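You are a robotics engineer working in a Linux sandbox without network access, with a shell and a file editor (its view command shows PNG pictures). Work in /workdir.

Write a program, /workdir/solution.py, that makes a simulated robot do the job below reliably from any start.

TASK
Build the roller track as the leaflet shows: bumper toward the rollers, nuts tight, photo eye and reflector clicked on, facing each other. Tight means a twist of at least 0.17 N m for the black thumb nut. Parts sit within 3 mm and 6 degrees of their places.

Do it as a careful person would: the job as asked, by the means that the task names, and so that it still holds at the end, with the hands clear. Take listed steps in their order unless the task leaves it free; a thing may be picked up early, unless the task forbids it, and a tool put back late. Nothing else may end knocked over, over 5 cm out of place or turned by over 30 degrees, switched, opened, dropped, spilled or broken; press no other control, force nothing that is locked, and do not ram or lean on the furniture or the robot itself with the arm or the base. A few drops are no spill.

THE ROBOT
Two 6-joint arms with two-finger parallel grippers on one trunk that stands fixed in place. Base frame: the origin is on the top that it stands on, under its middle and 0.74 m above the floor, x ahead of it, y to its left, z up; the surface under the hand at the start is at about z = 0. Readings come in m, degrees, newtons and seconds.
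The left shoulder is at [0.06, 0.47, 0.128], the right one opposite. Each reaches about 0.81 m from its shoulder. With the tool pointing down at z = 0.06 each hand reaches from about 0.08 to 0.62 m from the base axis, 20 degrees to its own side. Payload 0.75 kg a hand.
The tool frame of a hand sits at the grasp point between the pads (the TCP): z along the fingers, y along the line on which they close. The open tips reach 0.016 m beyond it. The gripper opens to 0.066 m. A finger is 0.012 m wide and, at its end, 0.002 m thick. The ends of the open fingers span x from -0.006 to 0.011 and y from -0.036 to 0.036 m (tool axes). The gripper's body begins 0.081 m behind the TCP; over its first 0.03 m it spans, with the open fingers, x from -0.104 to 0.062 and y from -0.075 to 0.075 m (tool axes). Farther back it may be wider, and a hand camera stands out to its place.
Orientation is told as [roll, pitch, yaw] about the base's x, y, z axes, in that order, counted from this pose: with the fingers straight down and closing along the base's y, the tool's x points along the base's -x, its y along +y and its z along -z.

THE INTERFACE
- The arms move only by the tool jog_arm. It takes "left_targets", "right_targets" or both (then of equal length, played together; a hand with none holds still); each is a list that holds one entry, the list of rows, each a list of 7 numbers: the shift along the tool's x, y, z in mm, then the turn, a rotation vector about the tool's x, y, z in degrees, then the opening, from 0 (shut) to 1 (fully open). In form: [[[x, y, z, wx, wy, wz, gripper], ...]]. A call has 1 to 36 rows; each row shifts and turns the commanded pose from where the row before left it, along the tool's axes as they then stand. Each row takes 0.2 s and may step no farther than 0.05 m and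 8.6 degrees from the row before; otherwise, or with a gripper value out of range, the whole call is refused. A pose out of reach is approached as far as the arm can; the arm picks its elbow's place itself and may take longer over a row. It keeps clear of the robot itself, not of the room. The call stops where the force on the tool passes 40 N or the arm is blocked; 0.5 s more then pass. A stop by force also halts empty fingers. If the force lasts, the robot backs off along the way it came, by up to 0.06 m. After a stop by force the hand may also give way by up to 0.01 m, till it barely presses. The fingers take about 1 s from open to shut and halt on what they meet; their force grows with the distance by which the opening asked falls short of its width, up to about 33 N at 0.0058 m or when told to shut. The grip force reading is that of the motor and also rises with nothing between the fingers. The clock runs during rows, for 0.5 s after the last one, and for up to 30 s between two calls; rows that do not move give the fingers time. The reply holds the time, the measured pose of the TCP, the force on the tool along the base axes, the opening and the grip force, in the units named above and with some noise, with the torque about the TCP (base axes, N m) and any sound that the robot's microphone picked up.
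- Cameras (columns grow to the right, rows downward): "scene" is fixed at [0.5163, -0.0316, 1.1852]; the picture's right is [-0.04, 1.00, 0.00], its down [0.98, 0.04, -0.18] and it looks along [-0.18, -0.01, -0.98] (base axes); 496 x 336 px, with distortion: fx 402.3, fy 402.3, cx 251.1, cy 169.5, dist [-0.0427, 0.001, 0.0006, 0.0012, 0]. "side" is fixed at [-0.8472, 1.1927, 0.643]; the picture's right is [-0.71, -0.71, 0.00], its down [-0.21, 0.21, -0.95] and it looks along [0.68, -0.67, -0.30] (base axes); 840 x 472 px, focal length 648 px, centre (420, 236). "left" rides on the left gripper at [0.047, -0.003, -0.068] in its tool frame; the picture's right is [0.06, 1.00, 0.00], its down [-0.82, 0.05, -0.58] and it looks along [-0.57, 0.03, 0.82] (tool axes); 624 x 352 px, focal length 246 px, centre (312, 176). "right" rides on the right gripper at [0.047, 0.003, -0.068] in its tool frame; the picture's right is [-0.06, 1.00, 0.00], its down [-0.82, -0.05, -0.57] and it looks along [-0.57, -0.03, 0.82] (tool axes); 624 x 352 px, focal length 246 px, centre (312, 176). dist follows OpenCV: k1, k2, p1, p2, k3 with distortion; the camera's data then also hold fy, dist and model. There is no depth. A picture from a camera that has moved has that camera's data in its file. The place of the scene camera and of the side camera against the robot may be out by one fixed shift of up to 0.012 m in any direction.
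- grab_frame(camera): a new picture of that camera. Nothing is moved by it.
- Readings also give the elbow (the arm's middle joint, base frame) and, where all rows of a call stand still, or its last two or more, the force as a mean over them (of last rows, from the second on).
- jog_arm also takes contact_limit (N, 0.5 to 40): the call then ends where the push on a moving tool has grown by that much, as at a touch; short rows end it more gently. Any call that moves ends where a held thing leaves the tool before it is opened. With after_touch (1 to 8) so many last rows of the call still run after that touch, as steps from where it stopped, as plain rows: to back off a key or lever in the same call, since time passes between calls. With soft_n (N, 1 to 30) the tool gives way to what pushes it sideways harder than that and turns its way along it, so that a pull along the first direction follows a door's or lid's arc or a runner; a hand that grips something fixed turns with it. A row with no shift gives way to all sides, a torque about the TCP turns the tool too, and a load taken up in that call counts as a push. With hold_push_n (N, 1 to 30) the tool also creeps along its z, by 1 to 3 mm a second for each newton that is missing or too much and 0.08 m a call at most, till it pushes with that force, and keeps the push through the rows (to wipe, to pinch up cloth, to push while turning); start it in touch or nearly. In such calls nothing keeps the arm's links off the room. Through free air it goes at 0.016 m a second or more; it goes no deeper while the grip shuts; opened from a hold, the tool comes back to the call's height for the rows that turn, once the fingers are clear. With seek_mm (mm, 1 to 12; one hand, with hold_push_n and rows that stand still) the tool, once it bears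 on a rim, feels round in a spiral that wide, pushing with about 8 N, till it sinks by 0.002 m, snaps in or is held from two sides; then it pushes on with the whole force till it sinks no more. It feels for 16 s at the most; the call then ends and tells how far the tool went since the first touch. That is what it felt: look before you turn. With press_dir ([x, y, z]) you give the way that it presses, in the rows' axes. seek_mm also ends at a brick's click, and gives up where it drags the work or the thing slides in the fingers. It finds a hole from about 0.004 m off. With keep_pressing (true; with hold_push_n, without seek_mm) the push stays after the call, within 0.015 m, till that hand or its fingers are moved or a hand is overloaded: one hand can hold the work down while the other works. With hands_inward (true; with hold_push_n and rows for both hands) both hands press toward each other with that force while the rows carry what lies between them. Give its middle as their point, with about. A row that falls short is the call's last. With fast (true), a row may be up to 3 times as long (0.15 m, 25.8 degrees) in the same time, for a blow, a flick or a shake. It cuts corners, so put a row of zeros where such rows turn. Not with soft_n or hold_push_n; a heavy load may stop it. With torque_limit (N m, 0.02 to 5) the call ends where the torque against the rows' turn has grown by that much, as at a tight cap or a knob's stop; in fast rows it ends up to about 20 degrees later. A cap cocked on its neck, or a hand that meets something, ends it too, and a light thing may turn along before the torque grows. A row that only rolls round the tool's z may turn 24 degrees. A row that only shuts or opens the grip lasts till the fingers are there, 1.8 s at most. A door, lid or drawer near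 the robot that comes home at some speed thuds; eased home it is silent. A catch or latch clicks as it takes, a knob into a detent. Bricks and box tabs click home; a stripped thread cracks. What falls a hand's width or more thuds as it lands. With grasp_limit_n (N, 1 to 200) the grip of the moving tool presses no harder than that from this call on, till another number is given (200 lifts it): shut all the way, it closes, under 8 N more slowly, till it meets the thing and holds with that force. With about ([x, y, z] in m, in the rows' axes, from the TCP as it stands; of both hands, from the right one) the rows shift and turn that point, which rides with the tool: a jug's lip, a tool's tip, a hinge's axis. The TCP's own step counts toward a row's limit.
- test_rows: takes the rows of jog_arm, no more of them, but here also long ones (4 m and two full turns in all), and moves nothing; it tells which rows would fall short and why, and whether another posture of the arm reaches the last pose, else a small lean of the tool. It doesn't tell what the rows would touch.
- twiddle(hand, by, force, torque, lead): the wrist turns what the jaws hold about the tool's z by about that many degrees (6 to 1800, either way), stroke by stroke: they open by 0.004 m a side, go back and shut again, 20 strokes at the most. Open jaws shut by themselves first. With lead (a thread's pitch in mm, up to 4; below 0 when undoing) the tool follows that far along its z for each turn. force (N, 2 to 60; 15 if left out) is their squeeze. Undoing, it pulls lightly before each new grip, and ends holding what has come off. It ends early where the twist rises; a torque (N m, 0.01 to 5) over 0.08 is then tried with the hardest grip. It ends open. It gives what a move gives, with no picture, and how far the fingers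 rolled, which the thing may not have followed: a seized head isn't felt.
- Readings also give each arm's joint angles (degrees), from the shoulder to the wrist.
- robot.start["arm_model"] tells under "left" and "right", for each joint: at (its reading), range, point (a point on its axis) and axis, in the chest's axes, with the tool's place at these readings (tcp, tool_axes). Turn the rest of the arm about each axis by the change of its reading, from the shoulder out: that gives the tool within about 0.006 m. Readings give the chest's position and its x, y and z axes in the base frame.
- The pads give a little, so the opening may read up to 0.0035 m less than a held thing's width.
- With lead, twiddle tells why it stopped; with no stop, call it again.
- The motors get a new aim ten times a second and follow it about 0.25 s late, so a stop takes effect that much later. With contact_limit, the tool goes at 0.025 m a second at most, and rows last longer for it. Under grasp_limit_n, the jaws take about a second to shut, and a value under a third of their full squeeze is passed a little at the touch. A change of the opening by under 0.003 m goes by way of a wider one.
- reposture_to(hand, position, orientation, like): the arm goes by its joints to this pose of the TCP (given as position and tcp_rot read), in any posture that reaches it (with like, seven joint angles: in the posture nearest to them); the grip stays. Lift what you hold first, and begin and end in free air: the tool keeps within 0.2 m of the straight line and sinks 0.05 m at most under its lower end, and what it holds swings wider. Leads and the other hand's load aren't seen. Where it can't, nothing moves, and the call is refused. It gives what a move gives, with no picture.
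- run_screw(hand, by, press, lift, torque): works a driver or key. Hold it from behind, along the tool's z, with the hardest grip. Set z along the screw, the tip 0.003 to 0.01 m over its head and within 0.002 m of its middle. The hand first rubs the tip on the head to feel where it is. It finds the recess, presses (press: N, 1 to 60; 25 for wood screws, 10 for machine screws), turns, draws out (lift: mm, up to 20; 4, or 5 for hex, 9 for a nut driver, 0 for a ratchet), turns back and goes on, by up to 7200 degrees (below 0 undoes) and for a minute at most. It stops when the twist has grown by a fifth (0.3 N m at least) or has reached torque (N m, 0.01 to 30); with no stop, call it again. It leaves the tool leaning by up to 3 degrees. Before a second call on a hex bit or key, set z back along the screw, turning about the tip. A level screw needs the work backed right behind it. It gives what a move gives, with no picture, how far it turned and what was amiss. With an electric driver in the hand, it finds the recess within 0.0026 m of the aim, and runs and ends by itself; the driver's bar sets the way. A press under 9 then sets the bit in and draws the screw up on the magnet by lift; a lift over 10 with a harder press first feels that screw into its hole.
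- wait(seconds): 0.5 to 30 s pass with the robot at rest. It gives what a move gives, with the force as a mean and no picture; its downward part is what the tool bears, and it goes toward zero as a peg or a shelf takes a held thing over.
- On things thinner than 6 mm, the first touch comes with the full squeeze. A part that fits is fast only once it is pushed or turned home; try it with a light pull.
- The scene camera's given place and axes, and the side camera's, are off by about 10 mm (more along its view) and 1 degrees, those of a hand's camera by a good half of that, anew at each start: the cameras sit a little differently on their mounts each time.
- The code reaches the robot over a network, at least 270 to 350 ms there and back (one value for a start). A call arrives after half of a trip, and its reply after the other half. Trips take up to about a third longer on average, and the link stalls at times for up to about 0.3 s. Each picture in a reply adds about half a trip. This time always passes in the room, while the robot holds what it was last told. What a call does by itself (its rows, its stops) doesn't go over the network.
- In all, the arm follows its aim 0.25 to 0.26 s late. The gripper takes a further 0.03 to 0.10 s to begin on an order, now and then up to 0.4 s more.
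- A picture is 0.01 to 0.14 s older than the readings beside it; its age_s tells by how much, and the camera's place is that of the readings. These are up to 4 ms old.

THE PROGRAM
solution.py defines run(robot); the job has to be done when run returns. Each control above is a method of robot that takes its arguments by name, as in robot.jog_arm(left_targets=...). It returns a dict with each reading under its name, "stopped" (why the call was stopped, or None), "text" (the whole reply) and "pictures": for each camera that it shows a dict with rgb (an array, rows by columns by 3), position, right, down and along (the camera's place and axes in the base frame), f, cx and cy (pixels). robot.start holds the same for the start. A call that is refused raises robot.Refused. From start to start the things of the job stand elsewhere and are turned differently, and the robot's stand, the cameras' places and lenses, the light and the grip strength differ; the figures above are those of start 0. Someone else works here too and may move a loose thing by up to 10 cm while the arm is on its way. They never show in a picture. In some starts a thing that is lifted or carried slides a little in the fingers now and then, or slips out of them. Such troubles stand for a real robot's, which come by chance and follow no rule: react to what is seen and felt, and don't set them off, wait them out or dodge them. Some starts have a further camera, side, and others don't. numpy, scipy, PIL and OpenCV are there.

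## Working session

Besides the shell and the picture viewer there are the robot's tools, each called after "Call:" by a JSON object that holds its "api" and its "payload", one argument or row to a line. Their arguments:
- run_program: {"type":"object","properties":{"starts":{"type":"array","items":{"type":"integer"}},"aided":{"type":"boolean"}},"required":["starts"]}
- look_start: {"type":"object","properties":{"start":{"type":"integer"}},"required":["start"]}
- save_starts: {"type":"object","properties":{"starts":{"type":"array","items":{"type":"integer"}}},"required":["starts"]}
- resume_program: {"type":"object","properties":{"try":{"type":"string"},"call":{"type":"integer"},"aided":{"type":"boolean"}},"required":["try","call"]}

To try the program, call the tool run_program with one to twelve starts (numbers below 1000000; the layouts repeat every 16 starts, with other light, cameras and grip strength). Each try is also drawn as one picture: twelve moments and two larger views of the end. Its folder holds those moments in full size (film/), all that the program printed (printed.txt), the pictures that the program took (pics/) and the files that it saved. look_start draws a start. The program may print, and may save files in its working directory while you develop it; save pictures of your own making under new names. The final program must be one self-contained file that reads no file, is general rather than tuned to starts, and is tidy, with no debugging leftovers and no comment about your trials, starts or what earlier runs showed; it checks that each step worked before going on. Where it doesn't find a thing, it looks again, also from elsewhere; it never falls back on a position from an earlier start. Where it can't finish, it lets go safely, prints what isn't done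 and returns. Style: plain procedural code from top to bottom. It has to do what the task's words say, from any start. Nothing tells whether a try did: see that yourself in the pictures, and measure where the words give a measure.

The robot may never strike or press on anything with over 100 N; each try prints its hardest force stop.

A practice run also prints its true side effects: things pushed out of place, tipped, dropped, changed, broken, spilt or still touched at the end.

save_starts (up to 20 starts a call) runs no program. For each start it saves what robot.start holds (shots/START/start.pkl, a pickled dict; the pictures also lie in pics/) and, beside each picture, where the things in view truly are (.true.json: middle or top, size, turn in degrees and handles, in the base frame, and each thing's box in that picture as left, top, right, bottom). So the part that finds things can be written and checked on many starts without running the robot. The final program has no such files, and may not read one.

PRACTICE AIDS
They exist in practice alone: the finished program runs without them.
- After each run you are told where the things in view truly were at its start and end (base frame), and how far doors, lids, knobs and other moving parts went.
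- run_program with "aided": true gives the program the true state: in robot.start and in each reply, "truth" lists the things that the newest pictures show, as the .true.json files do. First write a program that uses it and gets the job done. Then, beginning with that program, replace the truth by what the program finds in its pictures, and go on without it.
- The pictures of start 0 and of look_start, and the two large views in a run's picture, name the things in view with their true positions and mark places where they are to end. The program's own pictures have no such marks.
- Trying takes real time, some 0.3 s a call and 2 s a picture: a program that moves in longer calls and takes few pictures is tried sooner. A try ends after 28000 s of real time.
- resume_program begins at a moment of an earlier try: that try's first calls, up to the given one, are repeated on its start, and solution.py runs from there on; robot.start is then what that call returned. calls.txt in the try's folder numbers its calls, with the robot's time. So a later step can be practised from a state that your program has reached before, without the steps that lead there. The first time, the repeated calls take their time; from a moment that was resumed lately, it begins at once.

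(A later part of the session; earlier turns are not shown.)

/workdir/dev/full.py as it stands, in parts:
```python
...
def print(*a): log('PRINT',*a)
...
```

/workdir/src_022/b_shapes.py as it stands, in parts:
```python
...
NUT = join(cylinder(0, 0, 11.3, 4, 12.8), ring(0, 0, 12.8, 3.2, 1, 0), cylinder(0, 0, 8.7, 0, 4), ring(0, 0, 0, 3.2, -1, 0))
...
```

```bash
cd /workdir && cat dev/tmp.py dev/peg.py dev/small.py dev/sv.py; ls -lt dev v /tmp/*.py 2>/dev/null | head -50; grep -c "NUT False" runs/022_start*/log.txt; grep -c "NUT True" runs/022_start*/log.txt; df -h /workdir | tail -1
```

```text
exec(open('/workdir/tools/dv.py').read())
for d in sorted(glob.glob('runs/022_*')+glob.glob('runs/021_*')):
    out={}
    for f in sorted(glob.glob(d+'/p*.pkl'))[:7]:
        r=pickle.load(open(f,'rb')); rgb=r['raw']['rgb']
        red, green, blue = np.log(cv2.GaussianBlur(rgb, (0, 0), 0.6).astype(np.float32) + 8).transpose(2, 0, 1)
        out.setdefault(r['hand'],[]).append(np.percentile((blue-red)[::4,::4],[80,90,95]))
    print(d[5:],*(f"{h[0]} {np.array(v)[:,1]} 80:{np.median(v,0)[0]:.2f} 95:{np.median(v,0)[2]:.2f}" for h,v in out.items()))
exec(open('/workdir/dev/sv.py').read())
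ims=[]
for s in sys.argv[1:]:
    P,D=loadsv(s); T=pickle.load(open(f'/tmp/things{s}.pkl','rb'))
    nuts=sorted([t for t in T if t['kind']=='nut'],key=lambda t:-t['pose'][2,3])[:2]
    for t in nuts:
        p=best_views(P,carry(t['pose'],KINDS[t['kind']]['cloud'][::11]))[0]
        g=np.dstack([*np.mgrid[-50:50:.5,-50:50:.5],np.zeros((200,200))])+middle(t)*[1,1,0]+14*Z
        im=sample(p['rgb'],project(p,carry(inv(p['pose']),g))); b=tints(p,g)[...,2].astype(np.float32)
        top=cv2.morphologyEx(b,cv2.MORPH_TOPHAT,cv2.getStructuringElement(cv2.MORPH_ELLIPSE,(19,19)))
        ims+= [label(im.copy(),s),np.dstack([(top*400).clip(0,255).astype(np.uint8)]*3)]
sheet('/workdir/v/a.png',ims,8)
exec(open('/workdir/dev/sv.py').read())
ims=[]
for s in sys.argv[2:]:
    P,D=loadsv(s); T=pickle.load(open(f'/tmp/things{s}.pkl','rb')); row=[]
    for t in [t for t in T if t['kind']=='nut']+[t for t in T if t['kind'] in CLICKING]:
        p=best_views(P,carry(t['pose'],KINDS[t['kind']]['cloud'][::11]))[0]; c=project(p,carry(inv(p['pose']),middle(t))); z=int(round(norm(middle(t)-p['pose'][:3,3])/p['f']*3.3))
        h=int(48/z)+1
        two=[]
        for it in ([],[(KINDS[t['kind']]['shape'],t['pose'])]):
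            im=draw(p,it,z,0.55); im=cv2.copyMakeBorder(im,60,60,60,60,0); u,v=(c*z+60).astype(int); im=im[v-55:v+55,u-55:u+55].copy(); two.append(im)
        label(two[0],f"{int(s)%16} {t['score']:.2f}"); label(two[1],f"{np.degrees(np.arccos(t['pose'][2,2])):.0f} z{carry(t['pose'],KINDS[t['kind']]['cloud'])[:,2].min():.0f}"); row.append(np.hstack(two))
    ims+=row+[row[0]*0]*(6-len(row))
sheet(sys.argv[1],ims,6)
exec(open('/workdir/tools/dv.py').read())
def loadsv(s):
    d=glob.glob(f'/workdir/runs/018_start{s}/survey.pkl')
    if d:
        d=d[0]; D=pickle.load(open(d,'rb')); a,w,n=pickle.load(open(d.replace('survey.pkl','ck_survey.pkl'),'rb')); arms.update(a); world.update(w)
        P=[]
        for p in D['pics']:
            q=prepare(dict(rgb=p['rgb'],f=p['f'],cx=p['centre'][0]+.5,cy=p['centre'][1]+.5,right=[1,0,0],along=[0,0,1],position=[0,0,0])); q.update(p); q['fingers']=[solid(c)['solids'][0] for c,_ in q['fingers']]; P.append(q)
        return P,D
    d=sorted(glob.glob(f'/workdir/runs/*_start{s}/ck_01.pkl'))[-1]; a,w,n=pickle.load(open(d,'rb')); arms.update(a); world.update(w); run=d.split('/')[3]; P=[]
    end=[int(l[1:].split()[0]) for l in open(d.replace('ck_01.pkl','log.txt')) if 'stock rail' in l][0]
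    for f in sorted(glob.glob(d.replace('ck_01.pkl','p0[0-3]*.pkl'))):
        if n<pickle.load(open(f,'rb'))['call']<=end: P.append(loadp(run,f[-7:-4]))
    return P,None
-rw-r--r-- 1 agent agent  6662 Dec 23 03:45 /tmp/e2.py
-rw-r--r-- 1 agent agent 20100 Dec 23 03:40 /tmp/g_mid.py
-rw-r--r-- 1 agent agent  4147 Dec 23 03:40 /tmp/e1.py
-rw-r--r-- 1 agent agent   779 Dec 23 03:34 /tmp/a.py
-rw-r--r-- 1 agent agent   978 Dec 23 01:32 /tmp/v.py
-rw-r--r-- 1 agent agent   584 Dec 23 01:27 /tmp/mem.py
-rw-r--r-- 1 agent agent  1059 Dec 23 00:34 /tmp/r.py
-rw-r--r-- 1 agent agent   944 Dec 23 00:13 /tmp/s.py
-rw-r--r-- 1 agent agent  1129 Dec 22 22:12 /tmp/t.py

dev:
total 500
-rw-r--r-- 1 agent agent    554 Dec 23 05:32 tmp.py
-rw-r--r-- 1 agent agent  14727 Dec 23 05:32 picks022.pkl
-rw-r--r-- 1 agent agent   1144 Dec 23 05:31 nutcases.py
-rw-r--r-- 1 agent agent    522 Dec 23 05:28 crop.py
-rw-r--r-- 1 agent agent   3207 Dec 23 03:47 mock.py
-rw-r--r-- 1 agent agent    596 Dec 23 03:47 full.py
-rw-r--r-- 1 agent agent   5005 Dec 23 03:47 hook.py
-rw-r--r-- 1 agent agent    621 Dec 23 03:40 det.py
-rw-r--r-- 1 agent agent   1380 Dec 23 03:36 rolvar.py
-rw-r--r-- 1 agent agent   1653 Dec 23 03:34 rolfit.py
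-rw-r--r-- 1 agent agent   1626 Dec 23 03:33 close.py
-rw-r--r-- 1 agent agent    891 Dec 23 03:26 alias.py
-rw-r--r-- 1 agent agent   2360 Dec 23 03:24 fric2.py
-rw-r--r-- 1 agent agent   1510 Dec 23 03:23 fric.py
-rw-r--r-- 1 agent agent    740 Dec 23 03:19 peg.py
-rw-r--r-- 1 agent agent    933 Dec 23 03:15 small.py
-rw-r--r-- 1 agent agent    921 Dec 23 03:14 inhand.py
-rw-r--r-- 1 agent agent    971 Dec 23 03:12 stopfit.py
-rw-r--r-- 1 agent agent   1247 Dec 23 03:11 nutfit.py
-rw-r--r-- 1 agent agent    995 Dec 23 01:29 sv.py
-rw-r--r-- 1 agent agent    903 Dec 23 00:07 pv.py
-rw-r--r-- 1 agent agent   1485 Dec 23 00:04 mos.py
-rw-r--r-- 1 agent agent    684 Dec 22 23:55 e14.py
-rw-r--r-- 1 agent agent   1851 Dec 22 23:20 e13.py
-rw-r--r-- 1 agent agent   1515 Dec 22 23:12 e12.py
-rw-r--r-- 1 agent agent   1491 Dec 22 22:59 e11.py
-rw-r--r-- 1 agent agent    360 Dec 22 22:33 e10.py
-rw-r--r-- 1 agent agent   1908 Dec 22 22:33 start.py
-rw-r--r-- 1 agent agent   1526 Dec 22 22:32 plan1.py
-rw-r--r-- 1 agent agent    464 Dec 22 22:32 plan2.py
-rw-r--r-- 1 agent agent    710 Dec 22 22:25 tru.py
-rw-r--r-- 1 agent agent    776 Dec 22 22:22 leaf2.py
-rw-r--r-- 1 agent agent   1095 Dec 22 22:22 leaf.py
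-rw-r--r-- 1 agent agent   1772 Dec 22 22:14 e9.py
-rw-r--r-- 1 agent agent    933 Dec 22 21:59 e8.py
-rw-r--r-- 1 agent agent   1286 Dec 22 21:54 e7.py
-rw-r--r-- 1 agent agent   2133 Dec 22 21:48 e6.py
-rw-r--r-- 1 agent agent    889 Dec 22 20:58 e5.py
runs/022_start80/log.txt:0
runs/022_start81/log.txt:0
runs/022_start82/log.txt:0
runs/022_start83/log.txt:1
runs/022_start84/log.txt:0
runs/022_start85/log.txt:2
runs/022_start86/log.txt:0
runs/022_start92/log.txt:0
runs/022_start93/log.txt:0
runs/022_start95/log.txt:0
runs/022_start80/log.txt:39
runs/022_start81/log.txt:38
runs/022_start82/log.txt:42
runs/022_start83/log.txt:38
runs/022_start84/log.txt:19
runs/022_start85/log.txt:39
runs/022_start86/log.txt:40
runs/022_start92/log.txt:51
runs/022_start93/log.txt:40
runs/022_start95/log.txt:40
/dev/vda        252G  6.2G   75G   8% /
```

```bash
cd /workdir && grep -h "PRINT" runs/022_start*/log.txt | sed 's/^\[[^]]*\] PRINT //' | sort | uniq -c | sort -rn | head -40; sed -n '/===== fit the nut/,/CHECKPOINT/p' runs/022_start80/log.txt | head -70 | cut -c1-190
```

```text
     10 The roller track is built.
      7 fit the steel roller: the steel roller has to be looked at and taken anew
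      5 fit the reflector: the reflector is not where it was
      5 fit the photo eye: the photo eye does not go in
      4 fit the photo eye: the photo eye has to be looked at and taken anew
      3 fit the nut: stopped in row 3 (right hand): the force on the tool passed its limit at 47 N (the readings are from after the stop); the commanded pose is now the measured one
      3 fit the nut: stopped in row 1 (right hand): the force on the tool passed its limit at 51 N (the readings are from after the stop); the commanded pose is now the measured one
      3 fit the nut: stopped in row 1 (right hand): the force on the tool passed its limit at 43 N (the readings are from after the stop); the commanded pose is now the measured one
      2 fit the steel roller: the steel roller slipped out of the fingers
      2 fit the nut: the fingers missed the nut
      2 fit the nut: stopped in row 4 (right hand): the force on the tool passed its limit at 47 N (the readings are from after the stop); the commanded pose is now the measured one
      2 fit the nut: stopped in row 4 (right hand): the force on the tool passed its limit at 44 N (the readings are from after the stop); the commanded pose is now the measured one
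      2 fit the nut: stopped in row 3 (right hand): the force on the tool passed its limit at 43 N (the readings are from after the stop); the commanded pose is now the measured one
      2 fit the end stop: the other hand did not get the end stop
      1 fit the steel roller: the steel roller is not where it was
      1 fit the steel roller: the steel roller could not be brought into the right grip
      1 fit the steel roller: the fingers missed the steel roller
      1 fit the reflector: the reflector has to be looked at and taken anew
      1 fit the reflector: the reflector does not sit in its place
      1 fit the reflector: the fingers missed the reflector
      1 fit the rail: the left arm does not get there
      1 fit the photo eye: the photo eye is not where it was
      1 fit the orange roller: the orange roller slipped out of the fingers
      1 fit the orange roller: the fingers missed the orange roller
      1 fit the nut: the nut is not to be seen in its place
      1 fit the nut: the bed had to be found anew
      1 fit the nut: stopped in row 4 (right hand): the force on the tool passed its limit at 49 N (the readings are from after the stop); the commanded pose is now the measured one
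      1 fit the nut: stopped in row 4 (right hand): the force on the tool passed its limit at 45 N (the readings are from after the stop); the commanded pose is now the measured one
      1 fit the nut: stopped in row 4 (right hand): the force on the tool passed its limit at 43 N (the readings are from after the stop); the commanded pose is now the measured one
      1 fit the nut: stopped in row 4 (right hand): the force on the tool passed its limit at 42 N (the readings are from after the stop); the commanded pose is now the measured one
      1 fit the nut: stopped in row 3 (right hand): the force on the tool passed its limit at 53 N (the readings are from after the stop); the commanded pose is now the measured one
      1 fit the nut: stopped in row 3 (right hand): the force on the tool passed its limit at 48 N (the readings are from after the stop); the commanded pose is now the measured one
      1 fit the nut: stopped in row 3 (right hand): the force on the tool passed its limit at 45 N (the readings are from after the stop); the commanded pose is now the measured one
      1 fit the nut: stopped in row 3 (right hand): the force on the tool passed its limit at 44 N (the readings are from after the stop); the commanded pose is now the measured one
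      1 fit the nut: stopped in row 3 (right hand): the force on the tool passed its limit at 42 N (the readings are from after the stop); the commanded pose is now the measured one
      1 fit the nut: stopped in row 3 (right hand): the force on the tool passed its limit at 40 N (the readings are from after the stop); the commanded pose is now the measured one
      1 fit the nut: stopped in row 1 (right hand): the force on the tool passed its limit at 50 N (the readings are from after the stop); the commanded pose is now the measured one
      1 fit the nut: stopped in row 1 (right hand): the force on the tool passed its limit at 45 N (the readings are from after the stop); the commanded pose is now the measured one
      1 fit the nut: stopped in row 1 (right hand): the force on the tool passed its limit at 40 N (the readings are from after the stop); the commanded pose is now the measured one
      1 fit the end stop: the end stop slipped out of the fingers
[387 827s] ===== fit the nut cpu 60
[387 827s] PLAN nut right 0.41658251295561677 False False [ 277.05 -400.07   11.59] lean 4.384604437140019 x 5.148338852800465
[390 842s] hold 0.0 39.2 pegs 2 
[391 844s]   hold_at 0 [-0.3  0.8 -0.3]
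[392 846s] at grip [-0.32  0.7  -0.57  0.14  0.32  0.13]
[393 847s] closed 23.0 23.2
[394 849s] place 0.39767935489397094 39.2 lean 10.323710408242889 
[397 861s]   p109 BED m0.55 n1368 [-0.17  0.01  0.98  0.18  0.02  0.03] sd [0.2 0.2 0.4 0.2 0.2 0.1] 0.1s
[399 864s]   p110 BED m0.50 n782 [-0.25  0.16  0.21  0.03  0.01 -0.03] sd [0.2 0.3 0.6 0.3 0.2 0.1] 0.1s
[403 868s]   hold_at 4 [-0.2  0.2 -1.1]
[403 868s] hover ['right'] [-0.17  0.2  18.94 -0.17  0.2  18.94] 
[405 870s]   p111 BED m0.53 n640 [-0.03  0.02 -0.06  0.09 -0.02 -0.03] sd [0.2 0.2 0.5 0.2 0.2 0.1] 0.0s
[405 870s] down 16 [-0.42 -0.17  8.15 -0.42 -0.17  8.15] 
[406 872s] seated 2 [-0.2   0.63  5.59 -0.2   0.63  5.59] [ 4.7  6.2 13.5] 
[409 876s]   p112 BED m0.51 n960 [-0.38  0.61  0.24  0.06  0.02 -0.01] sd [0.2 0.3 0.5 0.3 0.3 0.1] 0.1s
[409 876s] result [-0.58  0.24 -0.54 -0.58  0.24 -0.54] [ 0.03 -0.03  0.  ] 
[409 876s] STROKES right -150 150
[411 878s]   p113 BED m0.50 n1035 [ 0.19 -0.23  0.52  0.05  0.01 -0.08] sd [0.2 0.2 0.4 0.3 0.2 0.1] 0.1s
[411 878s] NUT True 5.399999999999999 [-0.19  0.11  5.36] 
[414 882s]   hold_at 3 [-0.4 -0.4  0.5]
[416 889s] ROLLED 300 0.03 23.5 [-0.2   1.2   6.38]
[419 894s]   p114 BED m0.52 n833 [ 0.14 -0.1   0.44  0.06  0.02  0.03] sd [0.2 0.2 0.3 0.2 0.2 0.1] 0.1s
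[419 894s] NUT True 4.526666496029622 [-0.09  0.36  4.53] 
[421 897s]   hold_at 2 [0.3 0.5 0.8]
[423 904s] ROLLED 300 0.02 21.8 [0.1  2.7  2.59]
[426 910s]   p115 BED m0.46 n739 [ 0.01 -0.09  0.28  0.02  0.01 -0.02] sd [0.2 0.2 0.4 0.2 0.2 0.1] 0.1s
[426 910s] NUT True 3.6950703124420436 [-0.26  0.47  3.76] 
[432 916s]   hold_at 6 [ 0.9 -0.5 -0.1]
[434 922s] ROLLED 300 0.03 23.3 [-0.52  0.46  4.07]
[437 928s]   p116 BED m0.49 n731 [-0.13  0.07  0.13  0.01  0.02 -0.02] sd [0.2 0.2 0.3 0.2 0.2 0.1] 0.1s
[437 928s] NUT True 2.9250714312286683 [-0.21  0.46  2.9 ] 
[438 929s]   hold_at 1 [ 0.5  0.3 -0.7]
[440 937s] ROLLED 300 0.01 21.8 [-1.64 -1.99 -1.97]
[443 942s]   p117 BED m0.49 n542 [-0.03 -0.21  0.1  -0.04  0.03  0.03] sd [0.2 0.2 0.3 0.2 0.2 0.1] 0.1s
[443 942s] NUT True 2.0655316350960597 [-0.3   0.17  2.18] 
[446 946s]   hold_at 3 [-0.4 -0.2  1.3]
[448 952s] ROLLED 300 0.0 23.099999999999998 [-0.18  1.37 -0.23]
[451 957s]   p118 BED m0.48 n675 [ 0.03  0.04  0.05 -0.01  0.02  0.03] sd [0.2 0.2 0.3 0.2 0.2 0.1] 0.1s
[451 957s] NUT True 1.3433014239318575 [-0.03  0.53  1.46] 
[451 957s]   hold_at 0 [-0.2 -0.2 -1.1]
[453 964s] ROLLED 300 0.02 22.599999999999998 [-0.17  1.32 -0.42]
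[456 969s]   p119 BED m0.47 n622 [ 0.01  0.06  0.11 -0.01  0.02 -0.03] sd [0.2 0.2 0.3 0.2 0.2 0.1] 0.1s
[456 969s] NUT True 0.62946308484324 [-0.15  0.45  0.45] 
[463 978s]   hold_at 5 [ 0.5 -0.2  0.8]
[472 992s] HARD 0.0 [ 0.    0.05  0.04  0.03  0.05  0.06  0.01 -0.01  0.02] 21.3 [ 8.6 10.1 -3.6] [-1.24  1.47 -0.24] 
[474 994s]   p120 BED m0.43 n394 [-1.37 -0.37 -0.12 -0.07  0.06  0.1 ] sd [0.3 0.5 0.8 0.5 0.5 0.2] 0.0s
[474 994s] NUT True 0 [0.31 0.66 0.6 ] 
[480 1002s]   hold_at 4 [-0.2  0.3  0.1]
[489 1016s] HARD 0.0 [ 0.    0.05  0.01  0.03  0.06 -0.02  0.03  0.03  0.04] 22.8 [6.6 8.  0.9] [0.28 1.15 0.21] 
[491 1018s]   p121 BED m0.43 n402 [ 0.03 -0.36 -0.11 -0.05  0.02  0.09] sd [0.3 0.4 0.8 0.5 0.5 0.2] 0.0s
[491 1018s] NUT True 0.1297811381941535 [0.02 0.34 0.28] 
[496 1026s]   hold_at 3 [0.1 0.6 0.6]
[504 1037s] HARD 0.02 [0.   0.04 0.06 0.06 0.11 0.18 0.24 0.38] 21.3 [11.4 11.7  0.3] [-0.53  1.06  0.16] 
[506 1039s]   p122 BED m0.64 n318 [-0.46  0.02 -0.05 -0.06 -0.06  0.05] sd [0.3 0.2 0.5 0.1 0.2 0.1] 0.1s
[506 1039s] NUT True 0 [-0.36  0.12  0.31] 
[508 1044s] CHECKPOINT 15
[508 1044s] ===== fit the nut cpu 70
[508 1044s] PLAN nut right 0.3064470558513799 False False [ 319.53 -223.57   13.39] lean 6.578899515422604 x 5.148338852800465
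[510 1056s] hold 0.44264447232657267 33.2 pegs 68 TRUE-est [ 0.3 -0.5  0.3] yaw -160 tilt 0
[513 1060s]   hold_at 2 [0.8 0.8 0.1]
[514 1062s] at grip [-1.13  1.57  0.13 -0.16 -0.21  0.02]
[515 1064s] closed 21.9 23.2
[516 1066s] place 0.3850647564277248 39.2 lean 9.795415483137335 TRUE-est [-0.1 -2.2  0.1] yaw -162 tilt 1
[519 1078s]   p124 BED m0.51 n684 [ 0.66  0.27  0.7   0.16 -0.02 -0.16] sd [0.2 0.4 0.7 0.3 0.3 0.2] 0.0s
[521 1080s]   p125 BED m0.53 n425 [ 0.23 -0.42  0.02  0.03  0.03 -0.07] sd [0.3 0.4 0.4 0.2 0.2 0.2] 0.0s
[522 1082s]   hold_at 1 [ 0.3 -0.2 -1.3]
[522 1082s] hover ['right'] [ 0.28 -0.26 18.66  0.28 -0.26 18.66] TRUE-est [ 0.6 -1.4  0.8] yaw 26 tilt 0
[524 1083s]   p126 BED m0.50 n366 [ 0.21  0.14  0.13  0.05 -0.04  0.02] sd [0.3 0.3 0.5 0.2 0.2 0.2] 0.0s
[524 1083s] down 16 [0.07 0.06 9.5  0.07 0.06 9.5 ] TRUE-est [ 0.8 -1.7  1. ] yaw 26 tilt 0
[525 1085s] seated 2 [-0.37  1.16  5.24 -0.37  1.16  5.24] [-1.5 -0.5  9.7] TRUE-est [ 0.5 -1.6  0.3] yaw 26 tilt 0
```

```bash
cd /workdir && grep -h "at grip" runs/022_start*/log.txt | sed 's/.*at grip \[//; s/\].*//' | python -c "
import sys,numpy as np
a=np.array([l.split() for l in sys.stdin],float); print(len(a)); print(np.sort(a[:,2])[:20], np.percentile(a[:,:3],[1,5,50,95,99],axis=0))"
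grep -h "seated 2" runs/022_start*/log.txt | sed 's/.*seated 2 \[//; s/\].*//' | python -c "
import sys,numpy as np
a=np.array([l.split() for l in sys.stdin],float); print(len(a)); print(np.sort(np.hypot(a[:,0],a[:,1]))[-12:], np.sort(a[:,[2,5]].max(1))[-60:])"
grep -h " down " runs/022_start*/log.txt | sed 's/.* down //; s/\[//; s/\].*//' | python -c "
import sys,numpy as np
a=np.array([l.split() for l in sys.stdin],float); print(len(a)); d=np.abs(a[:,3]-a[:,6]); o=np.argsort(-d)[:14]; print(a[o])"
grep -n "grab_frame" runs/022_start80/calls.txt | head -3; grep -n "INSPECT" runs/022_start*/log.txt | cut -c1-170
```

```text
222
[-7.84 -5.94 -5.93 -5.87 -5.85 -5.79 -5.73 -5.54 -5.47 -5.13 -4.45 -4.19
 -3.45 -2.62 -2.54 -2.37 -2.18 -2.04 -1.61 -1.47] [[-1.6958e+00 -1.4958e+00 -5.9174e+00]
 [-1.1395e+00 -1.1995e+00 -4.1530e+00]
 [-5.0000e-03 -5.0000e-02  2.5000e-01]
 [ 1.0300e+00  1.2755e+00  1.5500e+00]
 [ 1.4548e+00  1.6737e+00  2.0511e+00]]
188
[1.84945938 1.90517716 1.98217053 2.15712772 2.24964442 2.27200352
 2.31767125 2.42051647 2.63190045 3.32664997 4.06906623 6.45111618] [ 0.9   0.91  0.91  0.94  0.99  1.02  1.03  1.03  1.1   1.1   1.25  1.3
  1.38  1.54  1.61  1.71  1.82  2.06  2.6   3.61  3.73  3.88  3.95  4.38
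  4.49  4.51  4.67  4.83  4.92  4.93  5.11  5.19  5.23  5.24  5.39  5.42
  5.49  5.52  5.59  5.77  5.78  5.85  5.99  6.03  6.06  6.08  6.08  6.15
  6.15  6.17  6.27  6.38  6.91  7.56  7.81  8.49  8.66  9.21  9.8  13.06]
289
[[ 4.800e+01  3.400e-01  1.080e+00  4.816e+01  7.300e-01 -4.100e-01
   3.537e+01]
 [ 2.800e+01 -2.600e+00  8.700e-01  1.688e+01 -2.250e+00  1.040e+00
   2.903e+01]
 [ 1.700e+01  1.410e+00  1.320e+00  1.206e+01 -2.600e-01  1.190e+00
   6.520e+00]
 [ 3.300e+01 -1.180e+00 -4.100e-01  3.180e+01  3.400e-01 -4.900e-01
   2.724e+01]
 [ 2.800e+01 -4.300e-01  8.000e-01  2.186e+01 -3.800e-01  1.350e+00
   2.616e+01]
 [ 1.700e+01 -9.500e-01 -3.900e-01  9.630e+00 -1.400e-01 -4.300e-01
   1.283e+01]
 [ 1.700e+01  1.400e-01 -1.320e+00  7.180e+00 -4.600e-01 -1.290e+00
   1.026e+01]
 [ 2.800e+01 -3.400e+00 -5.000e-01  2.446e+01 -3.420e+00  2.500e-01
   2.156e+01]
 [ 1.700e+01  8.300e-01 -3.200e-01  1.065e+01 -3.000e-02 -3.500e-01
   8.170e+00]
 [ 1.100e+01 -6.100e-01  1.440e+00  4.190e+00 -5.000e-01  1.430e+00
   2.230e+00]
 [ 2.800e+01 -2.360e+00 -1.090e+00  1.823e+01 -2.370e+00 -8.200e-01
   2.016e+01]
 [ 1.700e+01  1.420e+00 -2.240e+00  8.480e+00  1.850e+00 -2.230e+00
   1.041e+01]
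 [ 2.800e+01 -2.120e+00  5.500e-01  2.074e+01 -2.110e+00 -1.100e-01
   1.886e+01]
 [ 1.700e+01 -2.900e-01 -1.200e-01  8.790e+00 -9.800e-01 -1.000e-01
   1.059e+01]]
3:3 7.9 s grab_frame
5:5 12.6 s grab_frame
7:7 19.6 s grab_frame
runs/022_start80/log.txt:510:[804 1616s] INSPECT 0.47669036962708916 [-0.67  0.39 -0.71  1.13  0.02 -0.64] [-0.  0.  1.]
runs/022_start80/log.txt:529:[828 1668s] INSPECT 0.4909332964980414 [-0.27  1.71  3.14 -0.04 -3.38 -0.09] [ 0.   -0.01  1.  ]
runs/022_start81/log.txt:503:[735 1542s] INSPECT 0.5287388989431596 [ 0.67 -1.32  1.15 -0.54 -1.12 -0.3 ] [-0. -0.  1.]
runs/022_start81/log.txt:522:[763 1600s] INSPECT 0.5786199925355896 [-1.51  0.36  0.68  0.75  0.03 -0.12] [0. 0. 1.]
runs/022_start82/log.txt:416:[611 1247s] INSPECT 0.605319678292419 [-1.3   2.   -1.68 -0.11 -1.92 -0.06] [ 0.02 -0.    1.  ]
runs/022_start82/log.txt:475:[713 1460s] INSPECT 0.46679154573281495 [-3.37  5.81  2.01 87.62 24.28 24.65] [-0.  1. -0.]
runs/022_start82/log.txt:536:[848 1715s] INSPECT 0.5151813665616335 [ 0.32 -0.58  0.36 -0.45 -0.46 -0.7 ] [ 0.02 -0.    1.  ]
runs/022_start82/log.txt:558:[875 1781s] INSPECT 0.4615740576576202 [  -1.1    -0.68   33.73 -178.92    0.5    -6.73] [-0.99  0.01 -0.16]
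runs/022_start82/log.txt:627:[978 2018s] INSPECT 0.44784125393368746 [  0.76  -2.81  31.95 179.89  -0.05   2.05] [-0.99  0.02 -0.15]
runs/022_start82/log.txt:665:[1046 2193s] INSPECT 0.4526245742375763 [   0.82   -2.32   32.27 -179.94    0.7    -2.3 ] [-0.99  0.02 -0.15]
runs/022_start82/log.txt:703:[1112 2364s] INSPECT 0.4403056652887032 [   0.14   -2.79   32.32 -179.44   -0.79   -8.36] [-0.99  0.02 -0.15]
runs/022_start82/log.txt:741:[1178 2535s] INSPECT 0.47674681376244044 [ 1.78 -1.34 -1.09 -0.25 -5.    1.15] [-0.99 -0.01  0.16]
runs/022_start83/log.txt:465:[637 1316s] INSPECT 0.5189670314052667 [ 0.41 -0.96 -3.97  3.02 -2.76 -5.4 ] [0.1  0.62 0.78]
runs/022_start83/log.txt:523:[727 1504s] INSPECT 0.4896183395093361 [ 0.26  0.64 -0.92  0.73 -0.    0.31] [0. 0. 1.]
runs/022_start83/log.txt:542:[755 1574s] INSPECT 0.4646160577275787 [-0.64  0.54  0.4  -0.97 -0.62 -0.88] [ 0.   -0.01  1.  ]
runs/022_start84/log.txt:894:[963 2097s] INSPECT 0.46365555955783994 [ 0.22 -1.92  1.02 -0.88  3.92  0.87] [-0.    0.01  1.  ]
runs/022_start84/log.txt:972:[1042 2276s] INSPECT 0.4110399245271899 [-2.19  0.58 -0.36  0.51  2.03  0.39] [-0.02  0.01  1.  ]
runs/022_start85/log.txt:437:[597 1255s] INSPECT 0.39628402773775123 [ 0.18  0.03  0.23 -0.22 -0.06 -0.02] [ 0.  1. -0.]
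runs/022_start85/log.txt:559:[863 1750s] INSPECT 0.5083615162432767 [-1.5   0.46  2.74  1.46  0.64  0.65] [-0.02  0.02  1.  ]
runs/022_start85/log.txt:579:[890 1823s] INSPECT 0.4582606233795393 [ 1.93 -0.1   2.02 -0.47 -1.43  0.87] [-0.01 -0.01  1.  ]
runs/022_start86/log.txt:557:[869 2380s] INSPECT 0.025713374189542944 [  0.11 -16.67  16.23 -65.75  71.1   64.49] [-1.  0.  0.]
runs/022_start86/log.txt:560:[883 2422s] INSPECT 0.5838860134095288 [-0.76 -0.88  2.87 -0.67 -0.36 -0.07] [-0.02  0.    1.  ]
runs/022_start86/log.txt:579:[905 2464s] INSPECT 0.20757692642141803 [ 1.64  2.51 -2.88  1.13  2.94 -4.19] [ 0.99  0.01 -0.1 ]
runs/022_start86/log.txt:582:[921 2515s] INSPECT 0.21241689815152162 [-22.04  10.4   29.75  70.9  -69.07  66.36] [-0.08  1.    0.  ]
runs/022_start86/log.txt:585:[936 2564s] INSPECT 0.2904967095146196 [ 17.31 -10.42   0.02   0.65   1.17   4.92] [-1.    0.01  0.02]
runs/022_start86/log.txt:592:[953 2615s] INSPECT 0.24154135305677774 [ -4.15 -22.38   9.26 -90.42   1.24   0.52] [-1.   -0.01 -0.01]
runs/022_start86/log.txt:600:[984 2714s] INSPECT 0.16560841210396593 [-36.95  15.22  10.85 -10.41  89.01   6.09] [ 0.01  0.08 -1.  ]
runs/022_start86/log.txt:603:[1000 2787s] INSPECT 0.21569729082530115 [  -2.74  -11.88   35.96 -136.25  116.47    1.44] [-0.14  0.99  0.02]
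runs/022_start86/log.txt:606:[1016 2854s] INSPECT 0.2223400771534872 [-35.47  -0.12  36.34   1.08  93.99   1.93] [ 0.99 -0.01  0.11]
runs/022_start86/log.txt:609:[1031 2917s] INSPECT 0.4693758484842158 [-0.6  -0.54 -0.16  0.31  0.55  0.42] [0.01 0.   1.  ]
runs/022_start92/log.txt:577:[855 1687s] INSPECT 0.5314254774537055 [-0.23 -0.41 -0.78  0.04  1.44  0.6 ] [ 0.01 -0.    1.  ]
runs/022_start92/log.txt:596:[883 1746s] INSPECT 0.4735392138357799 [ 0.55  0.04  0.03  0.55 -0.67 -0.73] [0. 0. 1.]
runs/022_start93/log.txt:517:[736 1574s] INSPECT 0.4444356578761249 [-1.33  0.33  0.25  0.09  0.39 -0.48] [ 1.   -0.02 -0.01]
runs/022_start93/log.txt:539:[769 1661s] INSPECT 0.4406912513664975 [ 0.15  0.14 -2.01  1.35 -0.33  0.25] [ 0.01 -0.    1.  ]
runs/022_start95/log.txt:530:[770 1623s] INSPECT 0.5716119597732666 [ 2.06  0.92  1.17  0.6  -1.61  0.03] [0.   0.01 1.  ]
runs/022_start95/log.txt:550:[795 1682s] INSPECT 0.5229295826403507 [-0.27  0.76 -0.31 -0.02 -0.42  0.08] [-0.02  0.01  1.  ]
```

```bash
cd /workdir && for f in runs/022_start*/log.txt; do awk -v f=$f '/=====/{k=$0} /PLAN/{p=$0} /at grip/{s=$0; sub(/.*at grip \[/,"",s); split(s,a," "); if (a[3]<-2) {print substr(f,15,2), substr(p,1,60), "|", $0; getline; while($0!~/closed|PRINT/) getline; print "      ", substr($0,1,100)}}' $f; done | cut -c1-200; grep -h -B3 -A6 "seated 2" runs/022_start92/log.txt | grep -E "seated|result|=====" | cut -c1-170 | head -40
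```

```text
80 [140 317s] PLAN orange roller right 3.1292319926495016 False | [148 346s] at grip [-0.05  0.19 -2.04  0.09  0.24 -0.28]
       [149 347s] closed 19.0 20
80 [608 1227s] PLAN nut right 1.6551106267934423 False False [  | [613 1242s] at grip [-0.2   0.19 -5.13 -0.5  -0.48 -0.81]
       [614 1243s] closed 22.1 23.2
81 [529 1122s] PLAN nut right 1.8072858958366151 False False [  | [534 1136s] at grip [-0.26  0.38 -4.45 -0.29 -0.19  0.3 ]
       [535 1138s] closed 21.3 23.2
82 [611 1247s] PLAN nut right 2.5683329174943283 False False [  | [617 1268s] at grip [-1.9  -0.59 -7.84 -1.13  0.36  1.01]
       [618 1270s] closed 22.599999999999998 23.2
83 [544 1120s] PLAN nut right 1.4721999362956728 False False [  | [549 1130s] at grip [ 2.34 -3.78 -3.45  0.45  0.54 -0.25]
       [550 1132s] closed 21.2 23.2
84 [580 1270s] PLAN nut right 0.3144088087186519 False False [  | [586 1287s] at grip [-1.58  0.41 -5.85  0.07 -0.48 -0.83]
       [587 1289s] PRINT fit the nut: stopped in row 1 (right hand): the force on the tool passed its limit
84 [589 1293s] PLAN nut right 0.3140981283954285 False False [  | [595 1308s] at grip [-1.67  0.29 -5.79 -0.07 -0.22 -1.11]
       [596 1309s] PRINT fit the nut: stopped in row 1 (right hand): the force on the tool passed its limit
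84 [606 1333s] PLAN nut right 0.314522544458547 False False [ 2 | [611 1346s] at grip [-0.   -0.31 -5.47 -0.03 -0.1  -0.87]
       [612 1347s] PRINT fit the nut: stopped in row 1 (right hand): the force on the tool passed its limit
84 [614 1352s] PLAN nut right 0.31443360740847803 False False [ | [621 1367s] at grip [-1.61 -0.98 -5.94  0.02 -0.68 -0.94]
       [622 1368s] PRINT fit the nut: stopped in row 1 (right hand): the force on the tool passed its limit
84 [624 1373s] PLAN nut right 0.3143998373578939 False False [  | [630 1387s] at grip [-0.88  0.44 -5.87  0.1  -0.33 -1.08]
       [631 1388s] PRINT fit the nut: stopped in row 1 (right hand): the force on the tool passed its limit
84 [633 1393s] PLAN nut right 0.3145405586339048 False False [  | [638 1406s] at grip [-1.09  1.17 -5.93 -0.1  -0.2  -0.65]
       [639 1407s] closed 23.7 23.2
85 [273 588s] PLAN orange roller right 4.71446372829941 False F | [278 620s] at grip [-0.81  1.71 -2.62 -0.31  0.18  0.16]
       [279 621s] closed 18.700000000000003 20
85 [597 1255s] PLAN nut right 8.321692711868826 False False [ 2 | [605 1270s] at grip [ 0.08 -0.56 -2.37  0.2   0.16  0.23]
       [606 1271s] closed 22.4 23.2
86 [300 716s] PLAN steel roller left 9.71695315140884 False Fal | [305 754s] at grip [ 1.16  1.54 -5.54 -0.22  0.02  0.6 ]
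       [306 755s] closed 0.0 20
86 [310 763s] PLAN steel roller left 18.31798542522384 False Tr | [318 802s] at grip [ 0.91 -0.35 -2.18 -0.1  -0.03 -0.11]
       [319 804s] closed 0.0 20
86 [683 1995s] PLAN nut right 2.1124533379386725 False False [  | [688 2009s] at grip [-0.05 -0.94 -2.54 -0.15  0.16  0.06]
       [689 2010s] closed 23.0 23.2
86 [953 2615s] PLAN reflector left 13.4370729411895 False False | [963 2642s] at grip [ 0.35 -1.93 -4.19  0.48 -0.26  0.48]
       [964 2644s] closed 0.0 29.2
95 [655 1411s] PLAN nut right 1.0733656567218046 False False [  | [661 1423s] at grip [-0.69 -0.08 -5.73  0.18  0.08  0.15]
       [662 1425s] closed 21.3 23.2
[91 228s] seated 2 [ 0.1   0.25 -0.56  0.1  -0.21 -0.48] [-1.3 -0.3 11.4] TRUE-est [-0.2 -0.2  0.4] yaw 0 tilt 0
[94 232s] result [-0.02  0.09 -0.15 -0.02  0.23 -0.21] [0.2  0.02 0.04] TRUE-est [0.  0.7 0.1] yaw 0 tilt 0
[94 232s] ===== fit the strip cpu 33
[111 266s] seated 2 [-0.56 -0.55 -0.01 -0.57 -0.78  0.77] [ 0.2 -1.1  9.8] TRUE-est [ 1.6  0.7 -0.5] yaw -1 tilt 0
[114 269s] result [-0.16  0.02  0.2  -0.16 -0.13  0.34] [-0.03 -0.04 -0.04] TRUE-est [ 1.2  0.1 -0.4] yaw -1 tilt 0
[114 269s] ===== fit the orange roller cpu 35
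[132 309s] seated 2 [ 1.07 -0.13  0.26  0.81 -0.13  0.25] [ 3.6  3.  11.9] TRUE-est [ 0.5  0.4 -0.4] yaw -180 tilt 7
[135 313s] result [ 0.96 -1.83  2.67  0.84 -1.8   0.  ] [ 0.    1.17 -0.05] TRUE-est [ 0.5  2.1 -1.4] yaw -180 tilt 7
[135 313s] ===== fit the orange roller cpu 36
[176 407s] seated 2 [ 1.28  0.94  0.42  1.1   0.94 -0.36] [ 2.3  3.9 10. ] TRUE-est [ 0.2 -0.2 -0.1] yaw 179 tilt 2
[179 412s] result [ 1.28  1.88  0.78  0.95  1.88 -0.17] [ 0.    0.42 -0.14] TRUE-est [ 0.3 -1.1 -0.4] yaw 179 tilt 3
[179 412s] ===== fit the steel roller cpu 40
[197 444s] seated 2 [-0.33  1.05 -0.31  0.44  1.06 -0.18] [ 0.3  2.1 12.1] TRUE-est [1.3 0.1 0.2] yaw 0 tilt 11
[200 449s] result [-0.49 -1.93  2.8   0.32 -1.91  0.8 ] [0.   0.94 0.12] TRUE-est [ 1.4  3.1 -1.9] yaw 0 tilt 11
[200 449s] ===== fit the steel roller cpu 43
[221 494s] seated 2 [ 0.85  0.52 -0.2   0.59  0.52 -0.1 ] [ 0.6  2.3 11.3] TRUE-est [0.5 1.4 0. ] yaw -179 tilt 7
[224 498s] result [0.75 1.02 0.17 0.66 1.03 0.53] [ 0.   -0.16 -0.04] TRUE-est [ 0.5  0.9 -0.4] yaw -179 tilt 8
[224 498s] ===== fit the steel roller cpu 45
[243 530s] seated 2 [ 0.11  0.11 -0.27 -0.01  0.11 -1.05] [-0.2  1.2  4.7] TRUE-est [1.1 0.7 0.6] yaw 176 tilt 89
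[246 534s] result [-0.52 -1.78  1.88 -0.47 -1.75 -0.63] [ 0.    1.07 -0.27] TRUE-est [ 0.6  2.9 -0.7] yaw -180 tilt 75
[246 534s] ===== fit the steel roller cpu 47
[262 568s] seated 2 [ 0.4  -0.24 -0.09  0.07 -0.24  0.26] [-0.7 -0.7 12.1] TRUE-est [ 0.8  0.9 -0.1] yaw -179 tilt 40
[265 572s] result [ 0.58  0.03 -0.09 -0.06  0.04  0.97] [ 0.   -0.55 -0.01] TRUE-est [ 0.8  0.6 -0.5] yaw -179 tilt 45
[265 572s] ===== fit the steel roller cpu 50
[286 614s] seated 2 [-0.12  1.26  0.66  0.32  1.27 -0.03] [-2.3 -1.6  7.2] TRUE-est [ 0.9  0.2 -0.3] yaw -179 tilt 25
[289 619s] result [ 0.06  1.29 -0.05  0.43  1.3   0.61] [ 0.   -0.17  0.29] TRUE-est [ 0.8  1.7 -0.3] yaw -180 tilt 25
[289 619s] ===== fit the steel roller cpu 53
[307 661s] seated 2 [-0.2   0.25  0.19 -0.37  0.25 -0.02] [-0.9 -4.1  4. ] TRUE-est [ 1.3  2.2 -0.1] yaw -1 tilt 9
[310 665s] result [-0.05  0.93  0.47  0.09  0.93 -0.08] [-0.    0.25 -0.01] TRUE-est [-0.   1.6 -0.3] yaw 0 tilt 15
[310 665s] ===== fit the end stop cpu 56
[330 702s] seated 2 [ 1.32 -0.52  1.02  0.92 -0.52  0.92] [ 0.8 -1.5  5.9] TRUE-est [-0.3 -0.7  0.6] yaw 0 tilt 3
[334 709s] result [-1.36 -0.55 -0.07 -1.33 -0.55 -0.46] [ 0.26  0.16 -0.01] TRUE-est [ 1.  -1.7  0.8] yaw 0 tilt 0
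[334 709s] ===== fit the rail cpu 58
[365 780s] seated 2 [-1.4   0.6  10.29 -1.38  1.1  13.06] [-1.3 -2.8 27.2] TRUE-est [1.4 1.  4.2] yaw 179 tilt 7
[368 784s] result [-0.13  0.29  1.47 -0.12 -0.43 -0.16] [0.01 0.45 0.2 ] TRUE-est [ 0.2  1.9 15.2] yaw 179 tilt 7
[368 784s] ===== fit the rail cpu 64
[385 813s] seated 2 [ 0.52 -0.21  1.38  0.52 -0.03  1.2 ] [ 1.8 -3.8 12.3] TRUE-est [ 0.5  0.2 -0.4] yaw 0 tilt 1
[388 816s] result [-0.39 -0.01  0.41 -0.39  0.02  1.34] [ 0.05 -0.25  0.01] TRUE-est [1.4 0.  0. ] yaw 0 tilt 2
[388 816s] ===== fit the nut cpu 65
[404 866s] seated 2 [-0.03 -0.36  5.11 -0.03 -0.36  5.11] [ 5.7  8.8 -1.9] 
```

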